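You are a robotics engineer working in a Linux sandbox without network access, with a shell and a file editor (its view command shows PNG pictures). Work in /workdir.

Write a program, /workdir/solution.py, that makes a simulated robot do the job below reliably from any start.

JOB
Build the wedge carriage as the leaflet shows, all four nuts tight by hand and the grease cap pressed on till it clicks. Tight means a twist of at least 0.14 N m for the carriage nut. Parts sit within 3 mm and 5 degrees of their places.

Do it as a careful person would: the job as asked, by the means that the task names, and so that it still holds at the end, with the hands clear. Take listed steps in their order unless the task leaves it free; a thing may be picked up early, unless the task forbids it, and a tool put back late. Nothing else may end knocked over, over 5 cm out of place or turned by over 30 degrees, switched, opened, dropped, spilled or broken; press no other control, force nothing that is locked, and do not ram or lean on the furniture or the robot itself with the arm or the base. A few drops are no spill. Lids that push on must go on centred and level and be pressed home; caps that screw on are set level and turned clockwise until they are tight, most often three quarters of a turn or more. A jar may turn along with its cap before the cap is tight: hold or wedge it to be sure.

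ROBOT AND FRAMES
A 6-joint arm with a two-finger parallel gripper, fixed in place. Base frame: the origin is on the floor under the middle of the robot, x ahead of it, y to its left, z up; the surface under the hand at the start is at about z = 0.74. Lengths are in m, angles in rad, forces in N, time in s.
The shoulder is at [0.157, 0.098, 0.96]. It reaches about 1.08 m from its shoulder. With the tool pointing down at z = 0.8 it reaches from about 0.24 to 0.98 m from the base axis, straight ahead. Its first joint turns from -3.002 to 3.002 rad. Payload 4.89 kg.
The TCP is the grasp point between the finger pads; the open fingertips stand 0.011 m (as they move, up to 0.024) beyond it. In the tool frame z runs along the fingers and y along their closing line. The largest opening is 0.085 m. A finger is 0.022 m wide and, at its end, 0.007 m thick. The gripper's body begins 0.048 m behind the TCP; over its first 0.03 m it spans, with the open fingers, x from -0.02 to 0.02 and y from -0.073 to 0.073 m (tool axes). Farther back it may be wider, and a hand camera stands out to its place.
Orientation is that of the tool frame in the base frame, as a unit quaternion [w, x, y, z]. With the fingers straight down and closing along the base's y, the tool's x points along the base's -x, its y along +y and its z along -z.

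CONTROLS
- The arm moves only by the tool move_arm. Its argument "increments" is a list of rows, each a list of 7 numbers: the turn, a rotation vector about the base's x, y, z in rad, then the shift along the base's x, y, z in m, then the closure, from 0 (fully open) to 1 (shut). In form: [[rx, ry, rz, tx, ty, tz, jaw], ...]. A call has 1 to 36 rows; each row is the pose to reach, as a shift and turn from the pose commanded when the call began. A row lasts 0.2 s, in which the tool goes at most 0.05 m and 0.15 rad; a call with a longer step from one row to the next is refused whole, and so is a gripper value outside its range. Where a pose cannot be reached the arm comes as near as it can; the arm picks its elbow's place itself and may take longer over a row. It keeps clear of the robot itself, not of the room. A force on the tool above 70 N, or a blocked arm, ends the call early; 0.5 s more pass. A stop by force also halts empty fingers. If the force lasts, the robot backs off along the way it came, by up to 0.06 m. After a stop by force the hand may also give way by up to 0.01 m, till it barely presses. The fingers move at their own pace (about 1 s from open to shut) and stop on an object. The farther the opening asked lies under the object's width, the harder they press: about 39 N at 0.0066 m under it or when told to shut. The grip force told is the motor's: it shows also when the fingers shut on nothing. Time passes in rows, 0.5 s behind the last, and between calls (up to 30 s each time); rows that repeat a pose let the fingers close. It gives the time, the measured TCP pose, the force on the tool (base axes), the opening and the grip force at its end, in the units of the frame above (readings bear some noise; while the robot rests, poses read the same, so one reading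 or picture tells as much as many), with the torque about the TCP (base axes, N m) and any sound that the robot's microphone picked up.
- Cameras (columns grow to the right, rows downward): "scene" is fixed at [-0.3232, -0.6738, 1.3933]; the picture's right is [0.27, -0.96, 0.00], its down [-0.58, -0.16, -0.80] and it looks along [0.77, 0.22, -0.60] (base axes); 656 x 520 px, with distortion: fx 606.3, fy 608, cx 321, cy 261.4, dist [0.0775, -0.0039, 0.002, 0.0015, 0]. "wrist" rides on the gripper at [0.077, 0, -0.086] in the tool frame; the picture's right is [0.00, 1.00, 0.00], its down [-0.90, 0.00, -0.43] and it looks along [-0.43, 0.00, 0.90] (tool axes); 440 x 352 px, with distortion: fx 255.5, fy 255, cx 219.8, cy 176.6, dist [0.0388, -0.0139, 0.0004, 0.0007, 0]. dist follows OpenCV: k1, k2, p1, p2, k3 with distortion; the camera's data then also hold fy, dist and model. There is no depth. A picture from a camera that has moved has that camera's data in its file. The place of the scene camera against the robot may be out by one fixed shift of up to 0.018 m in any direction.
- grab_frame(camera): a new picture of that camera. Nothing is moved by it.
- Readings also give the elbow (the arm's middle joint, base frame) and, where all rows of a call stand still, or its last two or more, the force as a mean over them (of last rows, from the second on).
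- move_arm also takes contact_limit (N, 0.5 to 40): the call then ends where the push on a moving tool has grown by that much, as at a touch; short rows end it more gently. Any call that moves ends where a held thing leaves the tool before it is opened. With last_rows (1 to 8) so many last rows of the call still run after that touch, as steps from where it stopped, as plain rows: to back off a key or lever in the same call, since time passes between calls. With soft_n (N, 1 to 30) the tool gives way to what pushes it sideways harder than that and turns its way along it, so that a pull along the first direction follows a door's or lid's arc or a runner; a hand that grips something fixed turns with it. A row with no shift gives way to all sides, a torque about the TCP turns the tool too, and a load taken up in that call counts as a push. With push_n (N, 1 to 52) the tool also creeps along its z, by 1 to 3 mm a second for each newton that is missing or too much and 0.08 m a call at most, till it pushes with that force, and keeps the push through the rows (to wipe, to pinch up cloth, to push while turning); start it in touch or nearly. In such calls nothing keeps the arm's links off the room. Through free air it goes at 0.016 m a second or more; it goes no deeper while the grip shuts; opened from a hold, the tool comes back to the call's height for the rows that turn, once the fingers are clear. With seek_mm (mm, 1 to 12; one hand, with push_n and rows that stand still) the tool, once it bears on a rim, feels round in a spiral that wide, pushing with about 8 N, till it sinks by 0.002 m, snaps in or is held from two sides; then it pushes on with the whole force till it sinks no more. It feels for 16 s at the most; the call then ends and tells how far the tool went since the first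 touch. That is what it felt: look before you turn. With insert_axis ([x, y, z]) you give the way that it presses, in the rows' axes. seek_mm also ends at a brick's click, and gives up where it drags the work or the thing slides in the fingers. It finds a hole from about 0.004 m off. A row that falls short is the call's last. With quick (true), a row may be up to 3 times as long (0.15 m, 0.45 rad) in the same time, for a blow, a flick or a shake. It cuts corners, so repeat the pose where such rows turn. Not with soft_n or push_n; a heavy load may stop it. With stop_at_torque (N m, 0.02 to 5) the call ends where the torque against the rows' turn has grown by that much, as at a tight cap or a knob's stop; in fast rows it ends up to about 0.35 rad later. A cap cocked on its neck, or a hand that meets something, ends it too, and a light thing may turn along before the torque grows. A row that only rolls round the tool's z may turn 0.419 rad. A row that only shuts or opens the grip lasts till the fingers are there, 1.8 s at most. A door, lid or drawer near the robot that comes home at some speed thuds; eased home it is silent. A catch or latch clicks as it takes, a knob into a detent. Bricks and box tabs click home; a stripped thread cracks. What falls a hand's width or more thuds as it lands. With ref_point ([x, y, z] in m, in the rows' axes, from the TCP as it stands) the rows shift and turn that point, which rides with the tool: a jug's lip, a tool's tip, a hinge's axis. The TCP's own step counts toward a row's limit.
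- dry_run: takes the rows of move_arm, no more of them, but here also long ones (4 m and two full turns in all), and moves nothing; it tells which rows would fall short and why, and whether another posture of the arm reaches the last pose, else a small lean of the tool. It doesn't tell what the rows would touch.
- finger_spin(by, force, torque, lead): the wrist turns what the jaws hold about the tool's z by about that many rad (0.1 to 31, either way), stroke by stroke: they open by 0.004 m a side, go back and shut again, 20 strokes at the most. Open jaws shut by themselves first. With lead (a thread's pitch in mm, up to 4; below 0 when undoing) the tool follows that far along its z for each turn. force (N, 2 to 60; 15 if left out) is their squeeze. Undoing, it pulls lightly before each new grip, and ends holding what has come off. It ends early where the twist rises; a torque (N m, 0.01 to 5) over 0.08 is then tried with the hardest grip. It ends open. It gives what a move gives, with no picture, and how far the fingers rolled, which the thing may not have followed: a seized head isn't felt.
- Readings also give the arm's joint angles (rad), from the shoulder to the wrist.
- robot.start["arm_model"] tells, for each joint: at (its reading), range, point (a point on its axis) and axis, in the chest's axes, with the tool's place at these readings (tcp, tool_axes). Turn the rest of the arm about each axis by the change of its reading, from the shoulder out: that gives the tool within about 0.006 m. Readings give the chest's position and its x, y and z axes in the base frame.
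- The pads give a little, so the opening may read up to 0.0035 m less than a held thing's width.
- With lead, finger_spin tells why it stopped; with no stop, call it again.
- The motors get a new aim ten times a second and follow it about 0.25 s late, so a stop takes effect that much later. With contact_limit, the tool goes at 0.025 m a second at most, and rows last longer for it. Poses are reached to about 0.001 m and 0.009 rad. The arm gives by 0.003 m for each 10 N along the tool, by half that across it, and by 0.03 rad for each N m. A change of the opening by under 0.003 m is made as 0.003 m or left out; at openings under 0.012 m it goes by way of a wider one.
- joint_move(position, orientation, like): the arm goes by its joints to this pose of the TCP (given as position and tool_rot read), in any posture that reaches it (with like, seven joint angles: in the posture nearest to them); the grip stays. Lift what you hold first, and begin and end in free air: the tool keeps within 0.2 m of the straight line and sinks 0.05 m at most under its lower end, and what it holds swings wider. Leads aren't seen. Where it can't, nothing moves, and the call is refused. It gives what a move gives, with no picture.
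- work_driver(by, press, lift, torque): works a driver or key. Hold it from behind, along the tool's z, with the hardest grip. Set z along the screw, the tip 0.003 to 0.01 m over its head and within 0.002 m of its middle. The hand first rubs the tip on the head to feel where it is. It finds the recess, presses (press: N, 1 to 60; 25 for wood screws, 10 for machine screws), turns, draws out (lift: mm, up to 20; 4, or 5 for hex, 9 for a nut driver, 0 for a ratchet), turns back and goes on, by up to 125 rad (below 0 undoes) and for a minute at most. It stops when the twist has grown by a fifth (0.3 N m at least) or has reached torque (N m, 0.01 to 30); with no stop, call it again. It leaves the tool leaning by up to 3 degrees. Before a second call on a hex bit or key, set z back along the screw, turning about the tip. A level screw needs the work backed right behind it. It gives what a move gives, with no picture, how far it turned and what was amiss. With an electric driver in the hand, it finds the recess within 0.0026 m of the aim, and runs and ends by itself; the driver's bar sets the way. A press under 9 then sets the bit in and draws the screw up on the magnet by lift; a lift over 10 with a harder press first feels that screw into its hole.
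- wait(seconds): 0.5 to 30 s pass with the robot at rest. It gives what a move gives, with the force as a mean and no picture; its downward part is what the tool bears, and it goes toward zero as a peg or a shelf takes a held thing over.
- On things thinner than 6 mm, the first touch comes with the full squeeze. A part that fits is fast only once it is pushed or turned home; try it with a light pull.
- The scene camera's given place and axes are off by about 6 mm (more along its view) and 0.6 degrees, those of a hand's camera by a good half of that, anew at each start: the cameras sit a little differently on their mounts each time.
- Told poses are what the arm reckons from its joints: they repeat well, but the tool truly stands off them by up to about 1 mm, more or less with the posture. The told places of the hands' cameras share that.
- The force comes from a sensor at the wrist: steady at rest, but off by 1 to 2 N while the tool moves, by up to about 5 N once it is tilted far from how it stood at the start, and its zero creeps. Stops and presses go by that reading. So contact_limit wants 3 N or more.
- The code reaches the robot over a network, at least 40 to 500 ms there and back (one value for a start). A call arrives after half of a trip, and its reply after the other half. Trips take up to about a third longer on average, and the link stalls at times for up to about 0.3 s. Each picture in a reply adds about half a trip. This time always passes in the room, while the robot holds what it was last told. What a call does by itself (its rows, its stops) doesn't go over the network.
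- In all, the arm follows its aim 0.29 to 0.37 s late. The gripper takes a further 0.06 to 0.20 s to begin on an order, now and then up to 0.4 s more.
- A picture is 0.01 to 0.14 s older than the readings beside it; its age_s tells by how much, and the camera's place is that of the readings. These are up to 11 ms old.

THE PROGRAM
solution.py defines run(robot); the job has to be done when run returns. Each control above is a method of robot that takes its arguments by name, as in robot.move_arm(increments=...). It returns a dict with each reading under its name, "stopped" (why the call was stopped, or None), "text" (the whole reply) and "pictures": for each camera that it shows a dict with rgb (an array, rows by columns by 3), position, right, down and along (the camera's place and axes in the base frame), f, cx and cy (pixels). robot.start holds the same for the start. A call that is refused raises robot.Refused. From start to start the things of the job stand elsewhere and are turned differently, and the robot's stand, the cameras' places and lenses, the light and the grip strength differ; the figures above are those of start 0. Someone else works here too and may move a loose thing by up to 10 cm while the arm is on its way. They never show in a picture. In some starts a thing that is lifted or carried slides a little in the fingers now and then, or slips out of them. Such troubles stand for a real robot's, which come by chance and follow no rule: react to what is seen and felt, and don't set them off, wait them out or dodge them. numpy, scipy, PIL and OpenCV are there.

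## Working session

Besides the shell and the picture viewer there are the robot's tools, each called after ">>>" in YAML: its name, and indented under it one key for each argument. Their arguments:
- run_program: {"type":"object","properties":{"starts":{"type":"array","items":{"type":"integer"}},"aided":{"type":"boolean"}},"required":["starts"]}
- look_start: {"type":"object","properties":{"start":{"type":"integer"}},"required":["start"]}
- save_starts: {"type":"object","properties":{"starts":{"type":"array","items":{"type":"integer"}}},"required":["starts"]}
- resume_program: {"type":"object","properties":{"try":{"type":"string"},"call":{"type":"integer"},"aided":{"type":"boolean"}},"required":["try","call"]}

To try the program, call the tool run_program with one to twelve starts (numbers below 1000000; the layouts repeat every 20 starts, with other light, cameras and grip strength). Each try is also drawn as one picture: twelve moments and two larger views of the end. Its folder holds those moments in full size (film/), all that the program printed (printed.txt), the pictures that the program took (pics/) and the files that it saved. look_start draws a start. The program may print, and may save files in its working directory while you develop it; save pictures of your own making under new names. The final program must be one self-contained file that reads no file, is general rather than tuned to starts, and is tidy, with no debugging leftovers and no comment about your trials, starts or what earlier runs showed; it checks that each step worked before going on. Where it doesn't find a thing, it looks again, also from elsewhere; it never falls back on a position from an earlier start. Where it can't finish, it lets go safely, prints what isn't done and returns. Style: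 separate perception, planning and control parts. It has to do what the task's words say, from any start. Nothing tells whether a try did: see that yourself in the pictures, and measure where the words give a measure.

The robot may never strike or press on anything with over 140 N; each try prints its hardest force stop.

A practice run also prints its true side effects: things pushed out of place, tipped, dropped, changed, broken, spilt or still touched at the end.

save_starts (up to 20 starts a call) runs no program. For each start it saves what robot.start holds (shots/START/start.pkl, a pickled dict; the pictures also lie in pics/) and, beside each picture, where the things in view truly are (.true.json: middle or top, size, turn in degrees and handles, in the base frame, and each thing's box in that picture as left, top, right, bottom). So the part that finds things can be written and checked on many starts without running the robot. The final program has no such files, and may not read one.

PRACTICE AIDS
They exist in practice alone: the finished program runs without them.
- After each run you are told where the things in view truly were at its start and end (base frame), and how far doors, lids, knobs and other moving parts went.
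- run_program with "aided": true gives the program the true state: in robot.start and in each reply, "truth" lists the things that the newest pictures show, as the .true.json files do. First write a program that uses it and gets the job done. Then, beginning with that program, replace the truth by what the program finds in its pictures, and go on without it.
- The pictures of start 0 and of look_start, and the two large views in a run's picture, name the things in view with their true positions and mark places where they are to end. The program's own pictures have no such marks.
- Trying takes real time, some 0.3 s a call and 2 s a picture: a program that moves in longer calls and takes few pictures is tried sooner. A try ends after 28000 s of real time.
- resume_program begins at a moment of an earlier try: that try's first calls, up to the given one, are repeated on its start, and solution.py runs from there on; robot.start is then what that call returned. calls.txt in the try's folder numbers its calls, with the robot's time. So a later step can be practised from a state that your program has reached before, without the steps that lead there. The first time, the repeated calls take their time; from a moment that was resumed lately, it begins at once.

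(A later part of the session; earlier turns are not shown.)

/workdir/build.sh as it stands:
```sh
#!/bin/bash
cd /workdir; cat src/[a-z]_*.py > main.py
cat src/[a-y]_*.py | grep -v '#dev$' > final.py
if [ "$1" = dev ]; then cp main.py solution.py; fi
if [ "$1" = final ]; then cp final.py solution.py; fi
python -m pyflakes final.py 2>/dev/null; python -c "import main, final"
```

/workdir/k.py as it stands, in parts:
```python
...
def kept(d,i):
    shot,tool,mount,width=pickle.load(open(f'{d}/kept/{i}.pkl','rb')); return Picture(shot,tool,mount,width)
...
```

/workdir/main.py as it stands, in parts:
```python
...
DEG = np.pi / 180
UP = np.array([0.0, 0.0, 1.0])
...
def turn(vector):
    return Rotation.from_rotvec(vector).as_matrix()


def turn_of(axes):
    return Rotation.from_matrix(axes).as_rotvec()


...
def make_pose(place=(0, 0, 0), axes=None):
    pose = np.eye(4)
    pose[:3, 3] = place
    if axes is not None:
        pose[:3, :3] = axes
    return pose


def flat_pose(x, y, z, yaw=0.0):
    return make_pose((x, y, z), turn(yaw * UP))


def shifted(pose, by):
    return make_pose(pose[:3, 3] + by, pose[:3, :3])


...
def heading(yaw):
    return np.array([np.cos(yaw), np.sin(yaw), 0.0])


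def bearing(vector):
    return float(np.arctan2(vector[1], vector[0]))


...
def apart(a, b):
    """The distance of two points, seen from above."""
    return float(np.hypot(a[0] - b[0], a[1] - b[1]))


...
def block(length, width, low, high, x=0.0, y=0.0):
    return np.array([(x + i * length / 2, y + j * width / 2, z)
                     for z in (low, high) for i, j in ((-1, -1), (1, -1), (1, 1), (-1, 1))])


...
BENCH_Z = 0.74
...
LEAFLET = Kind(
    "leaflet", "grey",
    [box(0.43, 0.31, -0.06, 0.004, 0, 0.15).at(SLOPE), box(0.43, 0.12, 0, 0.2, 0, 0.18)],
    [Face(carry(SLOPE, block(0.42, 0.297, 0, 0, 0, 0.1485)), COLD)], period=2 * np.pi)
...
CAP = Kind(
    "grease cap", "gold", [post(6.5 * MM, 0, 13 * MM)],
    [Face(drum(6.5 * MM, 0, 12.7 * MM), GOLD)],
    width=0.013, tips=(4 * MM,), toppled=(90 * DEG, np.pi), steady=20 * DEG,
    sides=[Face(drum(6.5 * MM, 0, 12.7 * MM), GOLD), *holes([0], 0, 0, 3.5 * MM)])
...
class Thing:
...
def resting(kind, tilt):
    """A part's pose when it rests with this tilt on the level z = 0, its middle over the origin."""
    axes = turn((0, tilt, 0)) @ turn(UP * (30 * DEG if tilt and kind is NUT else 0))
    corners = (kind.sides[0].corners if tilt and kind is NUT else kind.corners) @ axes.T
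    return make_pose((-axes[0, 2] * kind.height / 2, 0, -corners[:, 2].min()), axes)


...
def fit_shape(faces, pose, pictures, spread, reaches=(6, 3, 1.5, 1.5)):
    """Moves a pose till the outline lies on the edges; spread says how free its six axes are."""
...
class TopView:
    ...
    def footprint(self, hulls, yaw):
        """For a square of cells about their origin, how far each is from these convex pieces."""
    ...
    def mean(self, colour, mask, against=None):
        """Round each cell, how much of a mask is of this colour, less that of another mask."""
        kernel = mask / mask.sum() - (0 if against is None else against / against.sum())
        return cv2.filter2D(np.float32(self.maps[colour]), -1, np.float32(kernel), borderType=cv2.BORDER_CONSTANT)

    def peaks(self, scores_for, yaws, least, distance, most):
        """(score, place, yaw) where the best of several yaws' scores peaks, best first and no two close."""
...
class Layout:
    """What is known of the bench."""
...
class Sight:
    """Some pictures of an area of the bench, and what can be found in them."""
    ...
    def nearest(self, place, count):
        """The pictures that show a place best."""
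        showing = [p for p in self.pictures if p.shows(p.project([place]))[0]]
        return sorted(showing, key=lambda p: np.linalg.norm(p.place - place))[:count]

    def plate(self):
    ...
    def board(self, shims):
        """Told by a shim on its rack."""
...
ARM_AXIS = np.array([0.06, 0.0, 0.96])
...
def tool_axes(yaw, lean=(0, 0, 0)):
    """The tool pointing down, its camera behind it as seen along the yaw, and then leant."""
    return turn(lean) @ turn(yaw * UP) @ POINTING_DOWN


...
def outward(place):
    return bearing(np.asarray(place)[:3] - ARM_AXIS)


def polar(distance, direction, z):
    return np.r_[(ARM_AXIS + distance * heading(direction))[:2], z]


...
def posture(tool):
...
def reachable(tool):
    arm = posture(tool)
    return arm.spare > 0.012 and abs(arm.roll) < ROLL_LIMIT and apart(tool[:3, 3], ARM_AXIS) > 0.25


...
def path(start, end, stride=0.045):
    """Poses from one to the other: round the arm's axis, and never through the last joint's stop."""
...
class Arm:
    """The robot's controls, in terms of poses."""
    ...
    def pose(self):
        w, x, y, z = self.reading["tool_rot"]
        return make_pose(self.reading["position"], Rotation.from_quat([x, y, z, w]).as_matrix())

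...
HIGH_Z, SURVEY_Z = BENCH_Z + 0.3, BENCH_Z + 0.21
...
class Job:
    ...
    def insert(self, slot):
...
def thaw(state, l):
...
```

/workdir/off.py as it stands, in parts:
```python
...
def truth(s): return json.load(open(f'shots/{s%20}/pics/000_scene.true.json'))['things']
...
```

```bash
cd /workdir; cat k.py s.sh n.sh res.py; ls runs | tail -20; ls tmp | head -50; ls shots | head -30
```

```text
"""k.py runDir i,j,k [scale] [cols] [crop x0,y0,x1,y1] -> tmp/a.png"""
import sys
from off import *
def kept(d,i):
    shot,tool,mount,width=pickle.load(open(f'{d}/kept/{i}.pkl','rb')); return Picture(shot,tool,mount,width)
if __name__=='__main__':
    d=sys.argv[1]; idx=[int(i) for i in sys.argv[2].split(',')]
    s=float(sys.argv[3]) if len(sys.argv)>3 else 1; cols=int(sys.argv[4]) if len(sys.argv)>4 else 3
    ims=[]
    for i in idx:
        im=show(kept(d,i),[],s,dim=len(sys.argv)>6)
        if len(sys.argv)>5:
            x0,y0,x1,y1=[int(int(v)*s) for v in sys.argv[5].split(',')]; im=im[y0:y1,x0:x1].copy()
        cv2.putText(im,str(i),(5,20),0,0.7,(0,255,255),2); ims.append(im)
    cv2.imwrite('tmp/a.png',tile(ims,cols))
#!/bin/bash
# s.sh run from to [width] [all]: short notes between two robot times
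awk -v a=$2 -v b=$3 '{t=substr($1,2)+0; if(t>=a&&t<=b)print}' /workdir/runs/$1*/notes.txt | { if [ -z "$5" ]; then grep -v "  move"; else cat; fi; } | sed -E 's/stopped in row/STOP/; s/the force on the tool changed by as much as was asked; the commanded pose now lies on the row.s line, as far along as the tool got//; s/ 0\.[0-3][0-9]@[0-9]+\([^)]*\)//g; s/np.float64//g; s/  +/ /g' | cut -c1-${4:-200}
#!/bin/bash
grep -v "  move" /workdir/runs/$1*/notes.txt | cut -c1-${2:-200}
import sys,pickle
d,n=sys.argv[1].rstrip('/'),sys.argv[2]
t=pickle.load(open(f'{d}/state{n}.pkl','rb'))['time']
calls=[l.split() for l in open(f'{d}/calls.txt')]
c=min(calls,key=lambda c:abs(float(c[1])-t)+(0.3 if c[3]=='grab_frame' else 0))
open('/workdir/resume.txt','w').write(d); print(t,c)
014_start0
015_start200
016_start200
016_start202
017_start200
018_start200
019_start208
019_start210
019_start213
019_start214
019_start215
019_start216
020_start100
020_start102
021_start301
021_start305
021_start306
021_start309
021_start317
021_start319
a.png
a1.png
a2.png
a3.png
b.png
c.png
cal.pkl
col.py
m0.png
m1.png
m2.png
m2.py
mos.py
mount0.pkl
mp100.pkl
mp101.pkl
mp102.pkl
mp103.pkl
mp104.pkl
mp105.pkl
mp106.pkl
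mp107.pkl
mp108.pkl
mp109.pkl
mp110.pkl
mp111.pkl
mp112.pkl
mp113.pkl
mp114.pkl
mp115.pkl
mp116.pkl
mp117.pkl
mp118.pkl
mp119.pkl
o.txt
o1.txt
o2.txt
p1.py
par.pkl
st1.py
st2.py
st3.py
t1.py
t10.py
t2.py
t3.py
t4.py
t5.py
t6.py
t7.py
0
1
10
11
12
13
14
15
16
17
18
19
2
3
4
5
6
7
8
9
```

View /workdir/start0/pics/000_scene.png

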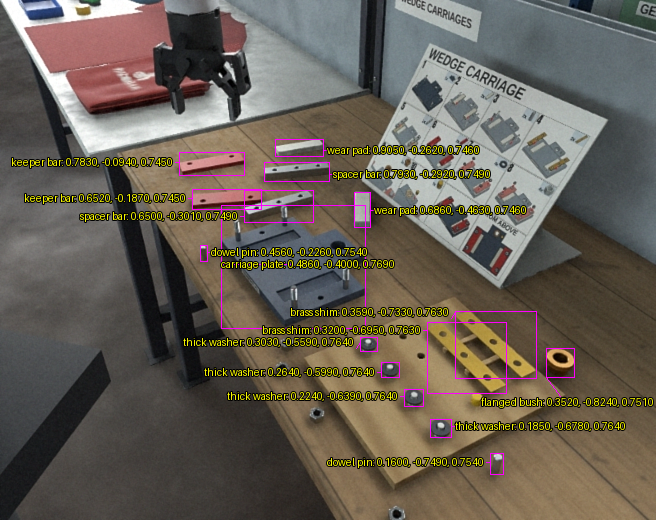

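```bash
cd /workdir; cat off.py; ./s.sh 021_start317 0 2000 160 | head -20; ls runs/021_start317/kept | wc -l; python k.py runs/021_start317 0,1,2,3,4,5,6,7,8,9,10,11 0.7 4
```

```text
import glob,pickle,json,time
from main import *
from dev import tile
np.set_printoptions(precision=4,suppress=True,linewidth=200)
NOM=make_pose((0.077,0,-0.0855),np.array([[0,1,0],[-0.9026,0,-0.4304],[-0.4304,0,0.9026]]).T)
NOM[:3,:3]=Rotation.from_matrix(NOM[:3,:3]).as_matrix()
def toolof(w,d):
    Rc=Rotation.from_matrix(np.c_[w['right'],w['down'],w['along']]).as_matrix()
    return make_pose(d['position'],Rc@NOM[:3,:3].T)
def pics(L,tag,mount=NOM): return [Picture(w,toolof(w,d),mount,d['width']) for t,w,d,*_ in L if t==tag]
def survey(s): return pickle.load(open(glob.glob(f'runs/00[45]_start{s}/log.pkl')[0],'rb'))
def truth(s): return json.load(open(f'shots/{s%20}/pics/000_scene.true.json'))['things']
def show(p,items=(),s=2,dim=True):
    im=np.clip(p.rgb[:,:,::-1],0,255).astype(np.uint8).copy()
    if dim: im[p.free==0]=im[p.free==0]//2+np.array([60,0,60],np.uint8)
    im=cv2.resize(im,None,fx=s,fy=s,interpolation=cv2.INTER_CUBIC)
    for faces,pose in items:
        for u in outline_points(faces,pose,p)[1]: cv2.circle(im,tuple(np.round((u+0.5)*s-0.5).astype(int).tolist()),1 if s>2 else 0,(0,255,0),-1)
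    return im
def loaded(s):
    L=survey(s); T=truth(s)
    pl=[t for t in T if t['name']=='carriage plate'][0]
    plate=flat_pose(*pl['centre'][:2],0.74,pl['yaw']*DEG)@flat_pose(0,-0.025,0)
    P=pics(L,'plate')+pics(L,'survey')
    m,plate,q=fit_mount(plate,P); return P,plate,T
[85s p31] SETBACK the leaflet wasn't found
[176s p63] SETBACK the leaflet wasn't found
[268s p95] SETBACK the leaflet wasn't found
[268s p95] SLOT 0 wear pad real 252 cpu 18
95
```

View /workdir/tmp/a.png

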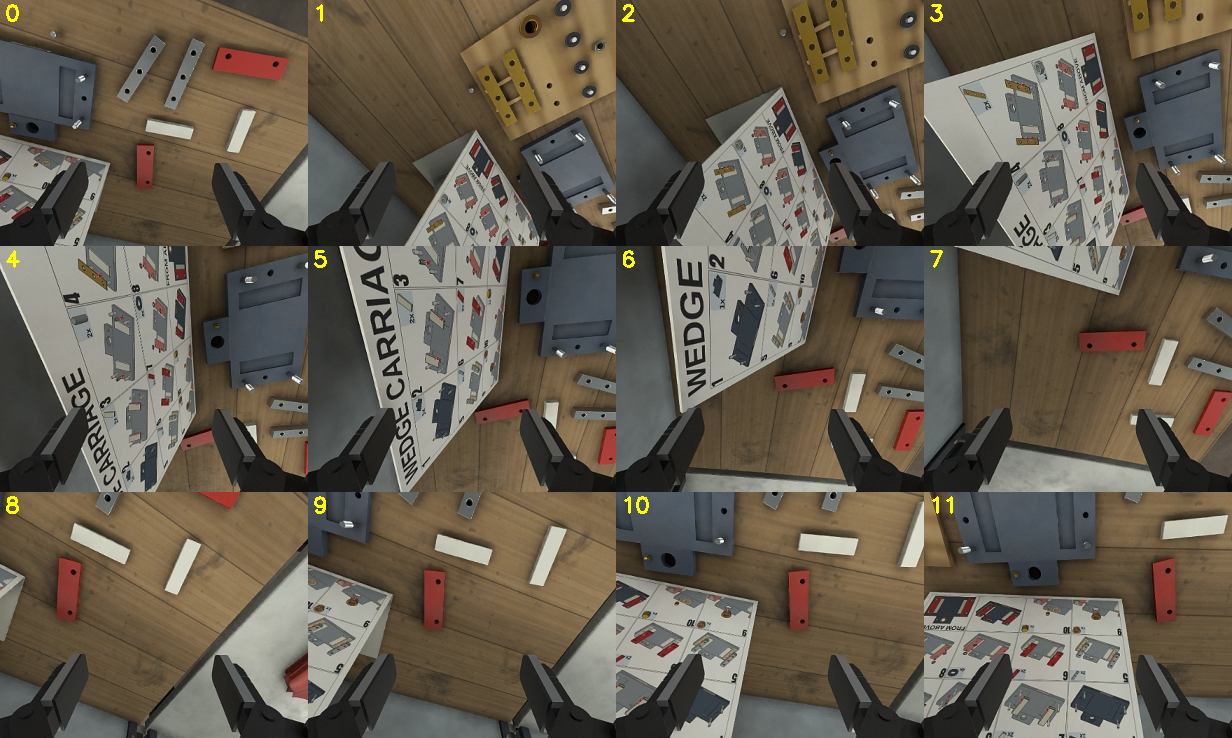

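```bash
cd /workdir; cat > tmp/l1.py <<'E'
import sys; sys.path.insert(0,'/workdir')
from k import *
d='runs/021_start317'
P=[kept(d,i) for i in range(1,31)]
T=truth(17); print([(t['name'],t['centre'],t.get('yaw')) for t in T if 'leaf' in t['name'] or 'plate' in t['name']])
S=Sight(P,polar(0.8,outward(np.array([.45,-.45,.74])),0),0.6,0.0015)
view=S.view(0,3); yaws=np.arange(0,360,4)*DEG
strips = ([block(0.41, 0.012, 0, 0, 0, 0.01)], [block(0.41, 0.01, 0, 0, 0, -0.009)],[block(0.02, 0.02, 0, 0, x, 0.0) for x in (-0.235, 0.235)])
def scores(yaw):
    paper, before, ends = [view.footprint(strip, yaw) == 0 for strip in strips]
    return view.mean("white", paper) * view.mean("wood", before) * view.mean("wood", ends)
for s,place,yaw in view.peaks(scores,yaws,0.01,0.03,8):
    fit=fit_shape(LEAFLET.faces, flat_pose(*place[:2], BENCH_Z, yaw), S.nearest(place, 6),(0.02, 0.02, 0, 0, 0, 0.1), (16, 10, 6, 3, 2))
    print(round(s,2),place,yaw/DEG,fit.match,fit.pose[:2,3],bearing(fit.pose[:,0])/DEG)
im=np.hstack([np.float32(view.maps[c]) for c in('white','wood','grey')])
cv2.imwrite('tmp/a.png',cv2.resize(im*255,None,fx=1.5,fy=1.5))
E
python tmp/l1.py
```

```text
[('carriage plate', [0.416, -0.472, 0.769], -131.0)]
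0.44 [ 0.4924 -0.5701  0.74  ] 224.00000167990842 0.3382352941176471 [ 0.4923 -0.5762] -135.82306635676383
0.37 [ 0.5149 -0.5521  0.74  ] 224.00000167990842 0.3219584569732938 [ 0.4996 -0.5691] -135.7803318714781
0.36 [ 0.4699 -0.5881  0.74  ] 224.00000167990842 0.3991228070175439 [ 0.4919 -0.5735] -137.00054598114176
0.31 [ 0.4564 -0.6151  0.74  ] 228.000006344678 0.17039106145251395 [ 0.466  -0.6025] -135.94252112653663
0.3 [ 0.6859 -0.2011  0.74  ] 48.00000133572169 0.09502262443438914 [ 0.6896 -0.1983] 45.66525405440949
0.3 [ 0.5734 -0.4936  0.74  ] 224.00000167990842 0.15703703703703703 [ 0.5555 -0.5153] -135.7831967985367
0.3 [ 0.4339 -0.6376  0.74  ] 228.000006344678 0.18952234206471494 [ 0.4417 -0.6256] -135.90181777042935
0.28 [ 0.4114 -0.6601  0.74  ] 228.000006344678 0.1945288753799392 [ 0.4208 -0.6459] -135.84220365406904[ WARN:0@1.998] global loadsave.cpp:1063 imwrite_ Unsupported depth image for selected encoder is fallbacked to CV_8U.
```

View /workdir/tmp/a.png

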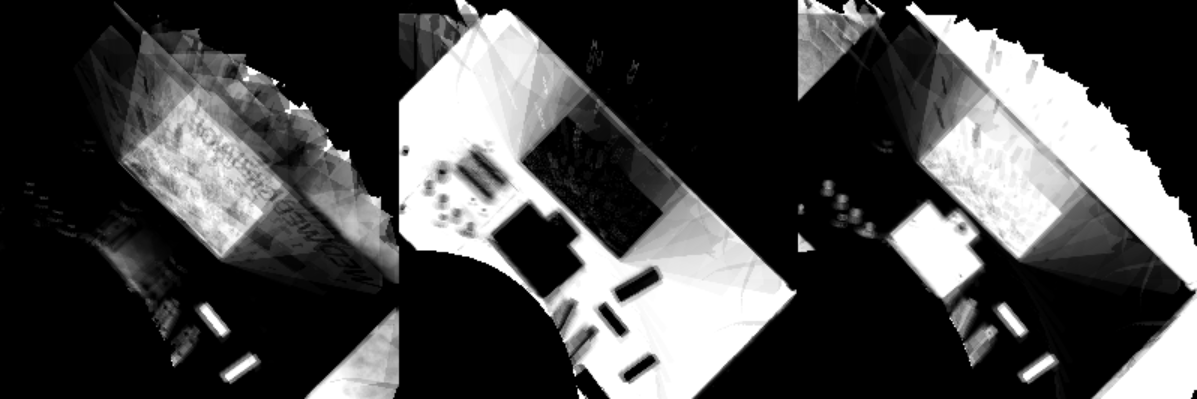

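```bash
cd /workdir; cat > tmp/l1.py <<'E'
import sys; sys.path.insert(0,'/workdir')
from k import *
for d in sorted(glob.glob('runs/019*')+glob.glob('runs/02[01]*')):
  if not os.path.exists(d+'/kept/7.pkl'): print(d,'none'); continue
  s=int(d.split('start')[1]); pl=[t for t in truth(s) if 'plate' in t['name']][0]
  P=[kept(d,i) for i in range(0,9)]
  P=[p for p in P if abs(p.tool[2,3]-HIGH_Z)<0.01 and apart(p.tool[:,3],ARM_AXIS)>0.78]
  S=Sight(P,polar(0.8,outward(np.array(pl['centre'])),0),0.6,0.0015)
  view=S.view(0,3); yaws=np.arange(0,360,4)*DEG
  strips = ([block(0.41, 0.012, 0, 0, 0, 0.01)], [block(0.41, 0.01, 0, 0, 0, -0.009)],[block(0.02, 0.02, 0, 0, x, 0.0) for x in (-0.235, 0.235)])
  def scores(yaw):
    paper, before, ends = [view.footprint(strip, yaw) == 0 for strip in strips]
    return view.mean("white", paper) * view.mean("wood", before) * view.mean("wood", ends)
  out=[]
  for s,place,yaw in view.peaks(scores,yaws,0.1,0.03,5):
    if not S.nearest(place,1): continue
    fit=fit_shape(LEAFLET.faces, flat_pose(*place[:2], BENCH_Z, yaw), S.nearest(place, 6),(0.02, 0.02, 0, 0, 0, 0.1), (16, 10, 6, 3, 2))
    out.append(f"{s:.2f}+{fit.match:.2f}({fit.pose[0,3]:.3f},{fit.pose[1,3]:.3f},{bearing(fit.pose[:,0])/DEG:.0f})")
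  print(d[5:],len(P),*out[:4])
E
python tmp/l1.py
```

```text
019_start208 6 0.57+0.78(0.605,-0.738,-130) 0.54+0.78(0.605,-0.738,-130) 0.51+0.53(0.626,-0.713,-130) 0.50+0.44(0.560,-0.790,-130)
019_start210 7 0.64+0.86(0.770,-0.651,-135) 0.55+0.65(0.797,-0.623,-135) 0.50+0.53(0.811,-0.608,-135) 0.48+0.86(0.770,-0.651,-135)
019_start213 7 0.70+0.87(0.803,-0.557,-132) 0.52+0.63(0.829,-0.528,-132) 0.51+0.66(0.801,-0.559,-132) 0.45+0.59(0.781,-0.582,-132)
019_start214 7 0.71+0.35(0.743,-0.083,-88) 0.64+0.23(0.742,-0.049,-90) 0.61+0.38(0.743,-0.017,-89) 0.57+0.37(0.742,0.012,-89)
019_start215 7 0.57+0.91(0.631,-0.715,-134) 0.54+0.90(0.631,-0.715,-134) 0.50+0.59(0.619,-0.726,-134) 0.46+0.62(0.583,-0.763,-134)
019_start216 7 0.77+0.94(0.617,-0.652,-141) 0.63+0.57(0.647,-0.627,-141) 0.63+0.94(0.617,-0.652,-141) 0.60+0.45(0.661,-0.616,-141)
020_start100 7 0.59+0.76(0.656,-0.588,-134) 0.57+0.81(0.656,-0.588,-134) 0.57+0.53(0.684,-0.560,-134) 0.54+0.50(0.727,-0.515,-134)
020_start102 7 0.69+0.85(0.632,-0.601,-125) 0.60+0.58(0.655,-0.569,-126) 0.58+0.85(0.632,-0.601,-125) 0.57+0.54(0.655,-0.569,-126)
021_start301 7 0.76+0.70(0.591,-0.631,-141) 0.65+0.55(0.620,-0.607,-141) 0.62+0.55(0.620,-0.607,-141) 0.61+0.67(0.589,-0.633,-141)
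021_start305 7 0.71+0.68(0.530,-0.536,-128) 0.59+0.46(0.554,-0.505,-128) 0.53+0.42(0.590,-0.459,-128) 0.51+0.44(0.593,-0.456,-128)
021_start306 7 0.79+0.84(0.549,-0.733,-120) 0.63+0.84(0.549,-0.733,-120) 0.55+0.47(0.568,-0.699,-120) 0.53+0.46(0.531,-0.764,-120)
021_start309 7 0.70+0.82(0.700,-0.726,-137) 0.57+0.74(0.728,-0.701,-137) 0.54+0.66(0.733,-0.696,-137) 0.54+0.67(0.692,-0.734,-137)
021_start317 7 0.57+0.38(0.499,-0.572,-135) 0.49+0.29(0.526,-0.552,-138) 0.42+0.38(0.499,-0.572,-135) 0.39+0.20(0.572,-0.503,-136)
021_start319 7 0.76+0.55(0.613,-0.659,-135) 0.64+0.52(0.640,-0.632,-135) 0.60+0.44(0.681,-0.592,-135) 0.56+0.73(0.609,-0.662,-135)
```

```bash
cd /workdir; grep -n "SLOT\|FAILED" runs/021_start319/notes.txt | cut -c1-70 | tail -8; grep -h "slipped" runs/019*/printed.txt runs/019*/notes.txt | cut -c1-120 | head -20
```

```text
299:[671s p112] SLOT 3 dowel pin real 680 cpu 74
396:[887s p130] SLOT 4 brass shim real 912 cpu 88
504:[1190s p170] SLOT 5 brass shim real 1258 cpu 170
1013:[2788s p468] FAILED 5 brass shim
1014:[2788s p468] SLOT 18 flanged bush real 2851 cpu 536
1260:[3432s p606] FAILED 18 flanged bush
1261:[3432s p606] SLOT 19 grease cap real 3504 cpu 634
1440:[3846s p646] FAILED 19 grease cap
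the brass shim has slipped out of the fingers
the washer has slipped out of the fingers
the washer has slipped out of the fingers
the wear pad has slipped out of the fingers
the brass shim has slipped out of the fingers
the keeper bar has slipped out of the fingers
[592s p91] SETBACK the brass shim has slipped out of the fingers
[914s p132] SETBACK the washer has slipped out of the fingers
[986s p141] SETBACK the washer has slipped out of the fingers
[264s p66] SETBACK the wear pad has slipped out of the fingers
[540s p83] SETBACK the brass shim has slipped out of the fingers
[755s p112] SETBACK the keeper bar has slipped out of the fingers
```

```bash
cd /workdir; ./s.sh 021_start319 2788 3520 230 | grep -v "plate \[\|slide" | head -70
```

```text
[2788s p468] search brass shim 0.19 TRUE (0.3900,-0.5270,0.7570)@0 (0.3290,-0.8140,0.7410)@0
[2788s p468] FAILED 5 brass shim
[2788s p468] SLOT 18 flanged bush real 2851 cpu 536
[2806s p471] search flanged bush 0.06 0.84@0(0.3314,-0.8491,0.7511) TRUE (0.3320,-0.8500,0.7510)@0
[2821s p471] reached [ 0.2 0.2 0. 0. 0. -1.2] [-0.7 -0.6 -0.5] skims False opening 0.049999999999999996
[2823s p471] closed 0.0359 of 0.036
[2823s p472] picked flanged bush w 0.0359 at [-0.13 -0.14 24.61] fit [ 0.6 -0.2 -1.6 0. 0. 0. ] 0.87 128 shift 0.9
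[2832s p472] DROP flanged bush 0.84@0(0.3970,-0.5746,0.8240)
[2832s p472] SETBACK the flanged bush has slipped out of the fingers
[2843s p475] search flanged bush 0.19 0.59@180(0.3156,-0.6082,0.7515) 0.47@114(0.3612,-0.7697,0.7708) TRUE (0.3130,-0.6120,0.7510)@180
[2858s p478] search flanged bush 0.06 0.50@168(0.3151,-0.6106,0.7482) TRUE (0.3130,-0.6120,0.7510)@180
[2870s p481] search flanged bush 0.06 TRUE 
[2886s p484] search flanged bush 0.19 0.69@177(0.3137,-0.6123,0.7493) 0.49@78(0.2986,-0.5959,0.7532) TRUE (0.3130,-0.6120,0.7510)@180
[2900s p487] search flanged bush 0.06 0.86@179(0.3130,-0.6117,0.7502) TRUE (0.3130,-0.6120,0.7510)@180
[2900s p487] rearrange flanged bush w36 open44 lean20 roll-0 mid[ 5. 0. 15.] -> lean55 roll0 tilt106 low-1.9 at[ 0.334 -0.603] None
[2916s p487] reached [-0.1 0.1 0.5 -3.6 2.7 -0. ] [-1.3 0.2 -1.1] skims False opening 0.044
[2918s p487] closed 0.0356 of 0.036
[2930s p487] set down [ 0.1 0. 1.4 0.1 -1.8 -3.8] [ 0.7 -0.4 2.2] 0.86@106(0.3283,-0.5890,0.7597)
[2948s p490] search flanged bush 0.06 0.79@75(0.3396,-0.6022,0.7565) TRUE (0.3400,-0.6030,0.7560)@75
[2948s p490] rearrange flanged bush w36 open50 lean40 roll0 mid[-0. -0. 20.] -> lean35 roll0 tilt0 low-2.2 at[ 0.333 -0.6 ] None
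[2962s p490] reached [ 0.1 0.1 -0.4 4.6 -4. -2.3] [-0.1 1. -0.2] skims False opening 0.049999999999999996
[2964s p490] closed 0.0348 of 0.036
[2975s p490] set down [ 0.3 -0.1 2.8 -1. 0.9 0.6] [ 0. -0.6 -0.8] 0.79@0(0.3287,-0.5898,0.7520)
[2992s p493] search flanged bush 0.06 0.86@0(0.3282,-0.5883,0.7515) TRUE (0.3280,-0.5890,0.7510)@0
[3001s p493] reached [ 0. 0.1 -0.2 -0.7 5.6 -0.8] [-0.9 0.2 -0.4] skims False opening 0.049999999999999996
[3003s p493] closed 0.0356 of 0.036
[3003s p494] picked flanged bush w 0.0356 at [-0.11 0.14 24.4 ] fit [ 0.9 -0. -1.2 0. 0. 0. ] 0.86 128 shift 0.0
[3012s p494] DROP flanged bush 0.86@0(0.3770,-0.3786,0.8233)
[3012s p494] SETBACK the flanged bush has slipped out of the fingers
[3024s p497] search flanged bush 0.19 0.40@71(0.3838,-0.3830,0.7695) TRUE (0.3780,-0.3820,0.7620)@31
[3037s p500] search flanged bush 0.06 TRUE (0.3780,-0.3820,0.7620)@31
[3050s p503] search flanged bush 0.19 TRUE (0.3780,-0.3820,0.7620)@31
[3062s p506] search flanged bush 0.19 TRUE (0.3780,-0.3820,0.7620)@31
[3076s p509] search flanged bush 0.19 TRUE (0.3780,-0.3820,0.7620)@31
[3091s p512] search flanged bush 0.19 TRUE (0.3780,-0.3820,0.7620)@31
[3102s p515] search flanged bush 0.19 TRUE (0.3780,-0.3820,0.7620)@31
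[3176s p541] brass shim 0.70(0.329,-0.814,0.741) 0.29(0.278,-0.868,0.741) 0.26(0.277,-0.838,0.763)
[3176s p541] keeper bar 0.96(0.771,-0.213,0.745) 0.92(0.637,-0.263,0.745) 0.34(0.957,0.172,0.745) 0.33(1.049,0.074,0.745)
[3176s p541] spacer bar 0.93(0.505,-0.627,0.749) 0.87(0.582,-0.312,0.749) 0.23(0.854,-0.565,0.749) 0.17(0.543,-0.868,0.749)
[3176s p541] washer 0.98(0.114,-0.748,0.764) 0.95(0.232,-0.630,0.764) 0.93(0.193,-0.669,0.764) 0.89(0.154,-0.709,0.764) 0.57(0.115,-0.749,0.756) 0.56(0.193,-0.669,0.756)
[3176s p541] flanged bush L0.47(0.365,-0.775,0.756) L0.45(0.341,-0.799,0.756) L0.39(0.032,-0.802,0.756)
[3176s p541] nut 0.88(0.100,-0.590,0.745) 0.88(0.129,-0.636,0.759) 0.83(0.390,-0.658,0.745) 0.82(0.026,-0.669,0.745)
[3176s p541] grease cap 0.93(0.031,-0.809,0.746) L0.43(0.282,-0.858,0.746) L0.43(0.275,-0.855,0.760)
[3204s p544] search flanged bush 0.06 TRUE 
[3214s p547] search flanged bush 0.19 0.44@75(0.3658,-0.7748,0.7565) 0.40@75(0.3379,-0.8022,0.7565) TRUE 
[3225s p550] search flanged bush 0.06 TRUE 
[3236s p553] search flanged bush 0.06 TRUE 
[3308s p579] brass shim 0.87(0.329,-0.813,0.741) 0.31(0.381,-0.761,0.741) 0.23(0.330,-0.784,0.763)
[3308s p579] keeper bar 0.95(0.771,-0.213,0.745) 0.90(0.637,-0.263,0.745) 0.20(0.680,-0.183,0.745) 0.20(0.851,-0.240,0.745)
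[3308s p579] spacer bar 0.91(0.583,-0.312,0.749) 0.91(0.505,-0.627,0.749) 0.09(0.318,0.157,0.749) 0.09(0.159,-0.650,0.763)
[3308s p579] washer 0.93(0.114,-0.748,0.764) 0.93(0.193,-0.669,0.764) 0.92(0.232,-0.630,0.764) 0.90(0.153,-0.709,0.764) 0.55(0.113,-0.748,0.756) 0.49(0.192,-0.668,0.756)
[3308s p579] flanged bush L0.46(0.373,-0.770,0.756) L0.42(0.347,-0.796,0.756) L0.39(0.298,-0.845,0.756)
[3308s p579] nut 0.95(0.099,-0.590,0.745) 0.89(0.026,-0.670,0.745) 0.87(0.129,-0.636,0.759) 0.83(0.390,-0.658,0.745) L0.32(-0.093,-0.467,0.748) L0.29(-0.068,-0.472,0.748)
[3308s p579] grease cap 0.95(0.031,-0.809,0.746) L0.48(0.282,-0.852,0.746) 0.46(0.293,-0.859,0.746)
[3335s p582] search flanged bush 0.06 TRUE 
[3345s p585] search flanged bush 0.19 0.44@75(0.3394,-0.8010,0.7565) TRUE 
[3356s p588] search flanged bush 0.06 TRUE 
[3368s p591] search flanged bush 0.19 TRUE (0.3780,-0.3820,0.7620)@31
[3382s p594] search flanged bush 0.19 TRUE (0.3780,-0.3820,0.7620)@31
[3395s p597] search flanged bush 0.19 TRUE (0.3780,-0.3820,0.7620)@31
[3406s p600] search flanged bush 0.19 TRUE (0.3780,-0.3820,0.7620)@31
[3417s p603] search flanged bush 0.19 TRUE (0.3780,-0.3820,0.7620)@31
[3432s p606] search flanged bush 0.19 TRUE 
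[3432s p606] FAILED 18 flanged bush
[3432s p606] SLOT 19 grease cap real 3504 cpu 634
[3447s p609] search grease cap 0.06 0.97@0(0.0303,-0.8090,0.7465) TRUE 
[3457s p609] reached [ 0.1 -0.2 0.1 -2.8 0.4 -3.6] [-0.8 0.1 -0.8] skims False opening 0.027
[3458s p609] closed 0.0127 of 0.013
[3458s p610] picked grease cap w 0.0127 at [ 0.1 -0.11 22. ] fit [-0.1 -0.2 0.2 0. 0. 0. ] 0.97 38 shift 0.4
[3470s p610] DROP grease cap 0.97@52(0.3783,-0.4042,0.8271)
```

```bash
cd /workdir; ./s.sh 021_start319 3470 3600 260 all | grep -v "plate \[\|slide" | grep -v "move.* None" | head -16; python k.py runs/021_start319 494,495,496,497,498,499,613,614,615 0.9 3
```

```text
[3470s p610] DROP grease cap 0.97@52(0.3783,-0.4042,0.8271)
[3470s p610] SETBACK the grease cap has slipped out of the fingers
[3484s p613] search grease cap 0.19 0.89@95(0.3502,-0.4760,0.7643) 0.52@51(0.3795,-0.3954,0.7633) 0.43@45(0.3903,-0.3883,0.7629) TRUE 
[3497s p616] search grease cap 0.06 0.80@65(0.3488,-0.4772,0.7647) TRUE 
[3497s p616] rearrange grease cap w13 open27 lean14 roll14 mid[-7. -0. 23.] -> lean0 roll0 tilt64 low-4.0 at[ 0.262 -0.447] None
[3507s p616] reached [ 0.4 0.2 0.2 0.5 -2.4 -1. ] [-1.1 0.1 -0.5] skims False opening 0.027
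[3509s p616] closed 0.0124 of 0.013
[3519s p616] move 7 {'contact_limit': 5} STOP 7: F [-1.3 0.1 -0.4] w 0.0119 off [-0.1 0. 3.7 -2.8 0.2 -2.8] 
[3519s p616] set down [-0.1 0. 3.7 -2.8 0.2 -2.8] [-1.3 0.1 -0.4] 0.80@64(0.2606,-0.4549,0.7489)
[3534s p619] search grease cap 0.06 0.95@89(0.2586,-0.4561,0.7465) TRUE 
[3534s p619] rearrange grease cap w13 open27 lean50 roll0 mid[-4. 0. 23.] -> lean20 roll0 tilt19 low-1.4 at[ 0.262 -0.443] None
[3548s p619] reached [-0.2 0.1 22.1 2.4 -0.7 0. ] [-1.1 0.3 -0.7] skims False opening 0.027
[3548s p619] SETBACK the fingers met something beside the grease cap
[3563s p622] search grease cap 0.06 0.87@90(0.2588,-0.4562,0.7465) TRUE 
[3563s p622] rearrange grease cap w13 open27 lean0 roll0 mid[ 4. 0. 19.] -> lean0 roll0 tilt90 low-0.7 at[ 0.26 -0.458] None
[3576s p622] reached [-0. 0.3 -0.4 2.8 -0.2 -2.2] [-1.2 -0.2 -1. ] skims False opening 0.027
```

View /workdir/tmp/a.png

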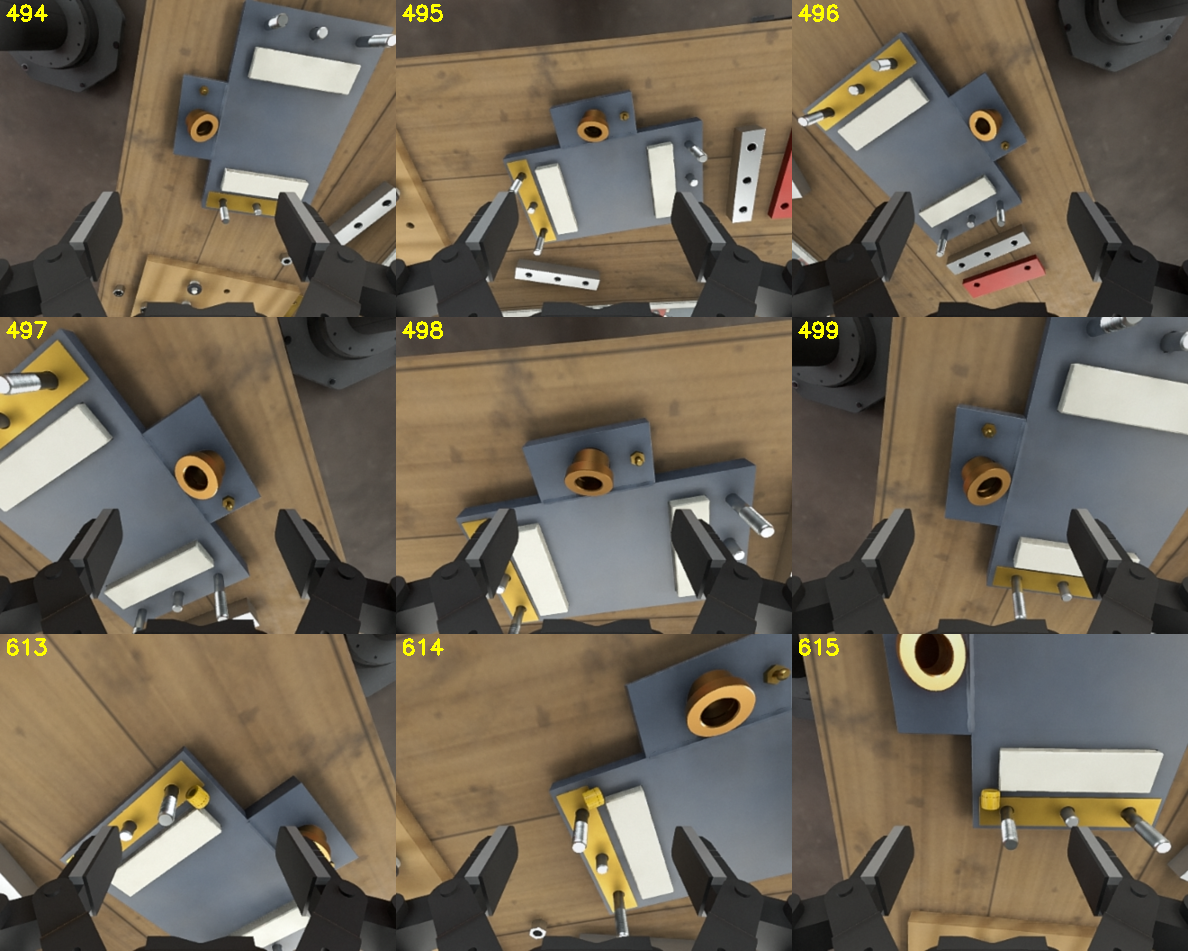

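```bash
cd /workdir; ./s.sh 021_start319 3534 3548 260 all | head -8;  ./s.sh 021_start319 3563 3700 200 | head -24; python - <<'E'
import pickle,sys
from k import *
st=pickle.load(open('runs/021_start319/state19.pkl','rb'))
l=thaw(st,Layout())
th=Thing(CAP,flat_pose(0.2586,-0.4561,0.74,0)@resting(CAP,90*DEG))
print(l.plate.pose[:3,3],bearing(l.plate.pose[:,0])/DEG,l.board.pose[:3,3])
E
grep -n "^\S* 354[0-9]" runs/021_start319/calls.txt | head
```

```text
[3534s p618] move 13 {} None F [-1. -0.1 -0.5] w 0.0848 off [-0. -0.1 -0.3 0. 0. 1.4] 
[3534s p619] search grease cap 0.06 0.95@89(0.2586,-0.4561,0.7465) TRUE 
[3534s p619] rearrange grease cap w13 open27 lean50 roll0 mid[-4. 0. 23.] -> lean20 roll0 tilt19 low-1.4 at[ 0.262 -0.443] None
[3543s p619] move 21 {} None F [-1.1 0.2 -1. ] w 0.0273 off [-0.3 -0.4 0.3 2.4 -0.7 0. ] 
[3544s p619] move 1 {} None F [-0.7 0.3 -1.2] w 0.0273 off [-0.2 -0.3 0.3 1.7 -0.5 0. ] 
[3547s p619] move 11 {'contact_limit': 6} None F [-0.9 0.1 -0.6] w 0.0273 off [-0.2 -0. 2. -0.8 -1.1 -1.3] 
[3548s p619] move 7 {'contact_limit': 6} None F [-1.1 0.3 -0.7] w 0.0273 off [-0.2 0.1 22.1 2.4 -0.7 0. ] ["out of reach, approached as far as the arm can: row 2 (row 2: the arm would meet the robot's body; short by 0.006 m and 0.0 rad)"]
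[3548s p619] reached [-0.2 0.1 22.1 2.4 -0.7 0. ] [-1.1 0.3 -0.7] skims False opening 0.027
[3563s p622] search grease cap 0.06 0.87@90(0.2588,-0.4562,0.7465) TRUE 
[3563s p622] rearrange grease cap w13 open27 lean0 roll0 mid[ 4. 0. 19.] -> lean0 roll0 tilt90 low-0.7 at[ 0.26 -0.458] None
[3576s p622] reached [-0. 0.3 -0.4 2.8 -0.2 -2.2] [-1.2 -0.2 -1. ] skims False opening 0.027
[3577s p622] closed 0.0127 of 0.013
[3586s p622] set down [ 0.1 -0.2 0.4 2.8 -0.2 4.3] [-0.6 -0.1 -0.8] 0.87@90(0.2608,-0.4549,0.7465)
[3601s p625] search grease cap 0.06 0.92@90(0.2612,-0.4549,0.7461) TRUE 
[3601s p625] rearrange grease cap w13 open27 lean50 roll0 mid[-7. -0. 23.] -> lean20 roll0 tilt20 low-0.2 at[ 0.262 -0.439] None
[3616s p625] reached [-0.3 0.5 19.9 3. 0.6 3.8] [-1.2 0.5 -0.7] skims False opening 0.027
[3616s p625] SETBACK the fingers met something beside the grease cap
[3630s p628] search grease cap 0.06 0.89@90(0.2613,-0.4550,0.7460) TRUE 
[3630s p628] rearrange grease cap w13 open27 lean50 roll-0 mid[-7. 0. 23.] -> lean20 roll0 tilt20 low-0.3 at[ 0.262 -0.439] None
[3648s p628] reached [ 0.2 -0.3 19. -5.3 -1.5 -5.3] [-1.1 0.4 -0.8] skims False opening 0.027
[3648s p628] SETBACK the fingers met something beside the grease cap
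[3663s p631] search grease cap 0.06 0.90@89(0.2613,-0.4551,0.7459) TRUE 
[3663s p631] rearrange grease cap w13 open27 lean50 roll-0 mid[-7. -0. 23.] -> lean20 roll0 tilt19 low-0.2 at[ 0.262 -0.439] None
[3681s p631] reached [ 0.3 -0.6 18.5 1.1 0.5 2. ] [-1. 0.5 -0.7] skims False opening 0.027
[3681s p631] SETBACK the fingers met something beside the grease cap
[3696s p634] search grease cap 0.06 0.95@89(0.2611,-0.4550,0.7460) TRUE 
[3696s p634] rearrange grease cap w13 open27 lean50 roll-0 mid[-7. -0. 23.] -> lean20 roll0 tilt19 low-0.2 at[ 0.262 -0.439] None
[ 0.4555 -0.4409  0.7396] 51.928071871711396 [ 0.2067 -0.7227  0.7397]
1597:1597 3543.1 s move_arm
1598:1598 3544.1 s move_arm
1599:1599 3547.1 s move_arm
1600:1600 3548.3 s move_arm
1601:1601 3549.9 s move_arm
```

```bash
cd /workdir; grep -n "robot's body\|out of reach" runs/021_start305/notes.txt | head -5 | cut -c1-420; cat > x4.py <<'E'


def run(robot):
    import pickle
    arm = Arm(robot)
    rng = np.random.default_rng(1)
    out = []
    for n in range(1500):
        direction = rng.uniform(-1.9, 0.4)
        lean = rng.uniform(0.2, 1.05) * heading(rng.uniform(0, 6.28))
        tool = make_pose(polar(rng.uniform(0.33, 0.8), direction, rng.uniform(0.755, 0.8)), tool_axes(direction + rng.uniform(-2, 2), lean))
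        if not reachable(tool):
            continue
        poses = path(arm.aim, shifted(tool, 0.08 * UP), 0.045)
        poses = poses[::-3][::-1] + [shifted(tool, 0.04 * UP), tool]
        start = arm.aim
        rows = [[*turn_of(pose[:3, :3] @ start[:3, :3].T).tolist(), *(pose - start)[:3, 3].tolist(), 0.0] for pose in poses]
        try:
            r = robot.dry_run(increments=rows)
        except robot.Refused as e:
            print("refused", e)
            continue
        out.append((tool, len(rows), r))
        if n < 6:
            print({k: v for k, v in r.items() if k != "pictures"})
    pickle.dump(out, open("dry.pkl", "wb"))
E
./build.sh; cat main.py x4.py > solution.py
```

```text
29:[86s p20]      move 18 {} None F [ 0.2  0.3 -0.4] w 0.0852 off [ 88.1 -14.8 -16.9  -5.   -5.2 -72.1] ["out of reach, approached as far as the arm can: row 14 (row 14: the arm would meet the robot's body; short by 0.004 m and 0.0 rad)"]
30:[87s p20]      move 3 {} None F [0.3 0.3 0. ] w 0.0852 off [ 88.5 -14.8 -17.   -2.6  -3.6 -72.1] ["out of reach, approached as far as the arm can: row 1 (row 1: the arm would meet the robot's body; short by 0.03 m and 0.017 rad)"]
893:[1801s p231]      move 24 {} None F [ 1.5 -0.3 -1.7] w 0.0852 off [ 86.3 -17.  -14.   -2.    0.3 329.1] ["out of reach, approached as far as the arm can: row 20 (row 20: the arm would meet the robot's body; short by 0.017 m and 0.07 rad)"]
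894:[1802s p231]      move 3 {} None F [ 1.6 -0.3 -2. ] w 0.0852 off [ 86.8 -17.  -14.2  -1.6   2.3 331.1] ["out of reach, approached as far as the arm can: row 1 (row 1: the arm would meet the robot's body; short by 0.03 m and 0.105 rad)"]
1406:[2826s p366]      move 11 {} None F [ 1.5  1.1 -1.9] w 0.0173 off [   0.1   -0.    -0.1 -143.4  200.8    0.5] ["out of reach, approached as far as the arm can: row 8 (row 8: the arm would meet the robot's body; short by 0.0 m and 0.122 rad)"]
```

>>> run_program:
  starts: [305]

```text
start 305: the program ran to its end; ended at 321 s after 1463 calls; force stops 0; side effects: none; picture: runs/022_start305/film.png
truly, at the start (base frame, m): carriage plate middle [0.421, -0.378, 0.769], turned -135.0 degrees; wear pad middle [0.628, -0.301, 0.746], turned -68.0 degrees; dowel pin middle [0.179, -0.406, 0.754], turned 102.0 degrees; brass shim middle [0.277, -0.62, 0.763], turned -45.0 degrees; spacer bar middle [0.34, -0.25, 0.749], turned 125.0 degrees; keeper bar middle [0.572, -0.1, 0.745], turned -123.0 degrees; thick washer middle [0.26, -0.484, 0.764], turned -135.0 degrees; thick washer middle [0.22, -0.524, 0.764], turned -135.0 degrees; wear pad middle [0.773, -0.234, 0.746], turned 18.0 degrees; dowel pin middle [0.471, -0.502, 0.754], turned 147.0 degrees; brass shim middle [0.315, -0.658, 0.763], turned -45.0 degrees; spacer bar middle [0.486, -0.161, 0.749], turned -111.0 degrees; keeper bar middle [0.695, -0.039, 0.745], turned -135.0 degrees; thick washer middle [0.181, -0.563, 0.764], turned -135.0 degrees; thick washer middle [0.141, -0.603, 0.764], turned -135.0 degrees; flanged bush middle [0.048, -0.575, 0.751], turned 87.0 degrees
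truly, at the end (base frame, m): carriage plate middle [0.421, -0.378, 0.769], turned -135.0 degrees; wear pad middle [0.628, -0.301, 0.746], turned -68.0 degrees; dowel pin middle [0.179, -0.406, 0.754], turned 102.0 degrees; brass shim middle [0.277, -0.62, 0.763], turned -45.0 degrees; spacer bar middle [0.34, -0.25, 0.749], turned 125.0 degrees; keeper bar middle [0.572, -0.1, 0.745], turned -123.0 degrees; thick washer middle [0.26, -0.484, 0.764], turned -135.0 degrees; thick washer middle [0.22, -0.524, 0.764], turned -135.0 degrees; wear pad middle [0.773, -0.234, 0.746], turned 18.0 degrees; dowel pin middle [0.471, -0.502, 0.754], turned 147.0 degrees; brass shim middle [0.315, -0.658, 0.763], turned -45.0 degrees; spacer bar middle [0.486, -0.161, 0.749], turned -111.0 degrees; keeper bar middle [0.695, -0.039, 0.745], turned -135.0 degrees; thick washer middle [0.181, -0.563, 0.764], turned -135.0 degrees; thick washer middle [0.141, -0.603, 0.764], turned -135.0 degrees; flanged bush middle [0.048, -0.575, 0.751], turned 87.0 degrees
{'stopped': None, 'text': 'every row is in reach', 'every row is in reach': ''}
{'stopped': None, 'text': 'every row is in reach', 'every row is in reach': ''}
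{'stopped': None, 'text': "would fall short: row 5 (row 5: the arm would meet the robot's body; short by 0.02 m and 0.0 rad; no clear posture reaches the last pose from here; it does with the tool turned by [-0.105, 0.227, -0.052] rad about the base axes)", 'would fall short': "row 5 (row 5: the arm would meet the robot's body; short by 0.02 m and 0.0 rad; no clear posture reaches the last pose from here; it does with the tool turned by [-0.105, 0.227, -0.052] rad about the base axes)"}
{'stopped': None, 'text': 'every row is in reach', 'every row is in reach': ''}
{'stopped': None, 'text': 'every row is in reach', 'every row is in reach': ''}
```

```bash
cd /workdir; cat > tmp/d1.py <<'E'
import sys,re,collections; sys.path.insert(0,'/workdir')
from k import *
D=pickle.load(open('runs/022_start305/dry.pkl','rb'))
print(collections.Counter(re.sub(r'[-\d.]+','#',r['text'])[:70] for t,n,r in D))
ok=np.array([r['text'].startswith('every') for t,n,r in D]); body=np.array(['body' in r['text'] for t,n,r in D])
F=[]
for t,n,r in D:
    a=posture(t); F.append([apart(a.joints[0],ARM_AXIS),apart(a.joints[1],ARM_AXIS),apart(a.joints[2],ARM_AXIS),a.joints[2][2],apart(t[:,3],ARM_AXIS),outward(t[:3,3]),a.swing,a.roll,*( (turn(-a.swing*UP)@t[:3,2])[:2])])
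F=np.array(F)
import matplotlib; matplotlib.use('Agg'); import matplotlib.pyplot as plt
fig,ax=plt.subplots(2,3,figsize=(15,9)); c=np.where(ok,'lightgrey',np.where(body,'r','b'))
for a,(i,j) in zip(ax.ravel(),[(0,5),(2,3),(2,5),(4,8),(8,9),(7,9)]): a.scatter(F[:,i],F[:,j],c=c,s=8); a.set_title(f'{i},{j}')
plt.tight_layout(); plt.savefig('tmp/a.png',dpi=75)
E
python tmp/d1.py
```

```text
Counter({'every row is in reach': 1261, "would fall short: row #, #, # (row #: the arm would meet the robot's b": 62, "would fall short: row #, #, #, # (row #: the arm would meet the robot'": 55, 'would fall short: row #, #, #, #, # (row #: the arm would meet the rob': 24, 'would fall short: row #, #, # (row #: joint # at its end (# is at the ': 19, "would fall short: row # (row #: the arm would meet the robot's body; s": 14, "would fall short: row #, # (row #: the arm would meet the robot's body": 14, 'would fall short: row #, #, #, #, #, # (row #: the arm would meet the ': 7, 'would fall short: row #, #, #, # (row #: joint # at its end (# is at t': 4, 'would fall short: row #, #, #, #, #, #, #, # (row #: the arm would mee': 2, 'would fall short: row #, #, #, #, #, #, # (row #: the arm would meet t': 1})Traceback (most recent call last):
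  File "/workdir/tmp/d1.py", line 10, in <module>
    import matplotlib; matplotlib.use('Agg'); import matplotlib.pyplot as plt
    ^^^^^^^^^^^^^^^^^
ModuleNotFoundError: No module named 'matplotlib'
```

```bash
cd /workdir; cat > tmp/plot.py <<'E'
import numpy as np,cv2
def scatter(F,pairs,cols,path='tmp/a.png',S=380):
    ims=[]
    for i,j in pairs:
        im=np.full((S,S,3),255,np.uint8); x,y=F[:,i],F[:,j]
        for a,b,c in zip(x,y,cols): cv2.circle(im,(int(20+(a-x.min())/np.ptp(x)*(S-30)),int(S-20-(b-y.min())/np.ptp(y)*(S-40))),2,c,-1)
        cv2.putText(im,f'x{i} {x.min():.2f}..{x.max():.2f} y{j} {y.min():.2f}..{y.max():.2f}',(5,14),0,0.45,(0,0,0),1); im[:,-1]=0; im[-1]=0; ims.append(im)
    while len(ims)%3: ims.append(ims[0]*0)
    cv2.imwrite(path,np.vstack([np.hstack(ims[k:k+3]) for k in range(0,len(ims),3)]))
E
sed -i '/^import matplotlib/,$d; s/^print(coll.*//' tmp/d1.py; cat >> tmp/d1.py <<'E'
from plot import scatter
scatter(F,[(0,5),(2,3),(2,5),(4,8),(8,9),(2,6)],[(200,200,200) if o else (0,0,255) if b else (255,0,0) for o,b in zip(ok,body)])
print([r['text'] for t,n,r in D if 'joint' in r['text']][:2])
E
python tmp/d1.py
```

```text
['would fall short: row 10, 11, 12 (row 10: joint 6 at its end (1 is at the shoulder); short by 0.014 m and 1.379 rad; another posture of the arm reaches the last pose)', 'would fall short: row 10, 11, 12 (row 10: joint 6 at its end (1 is at the shoulder); short by 0.018 m and 1.553 rad; another posture of the arm reaches the last pose)']
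```

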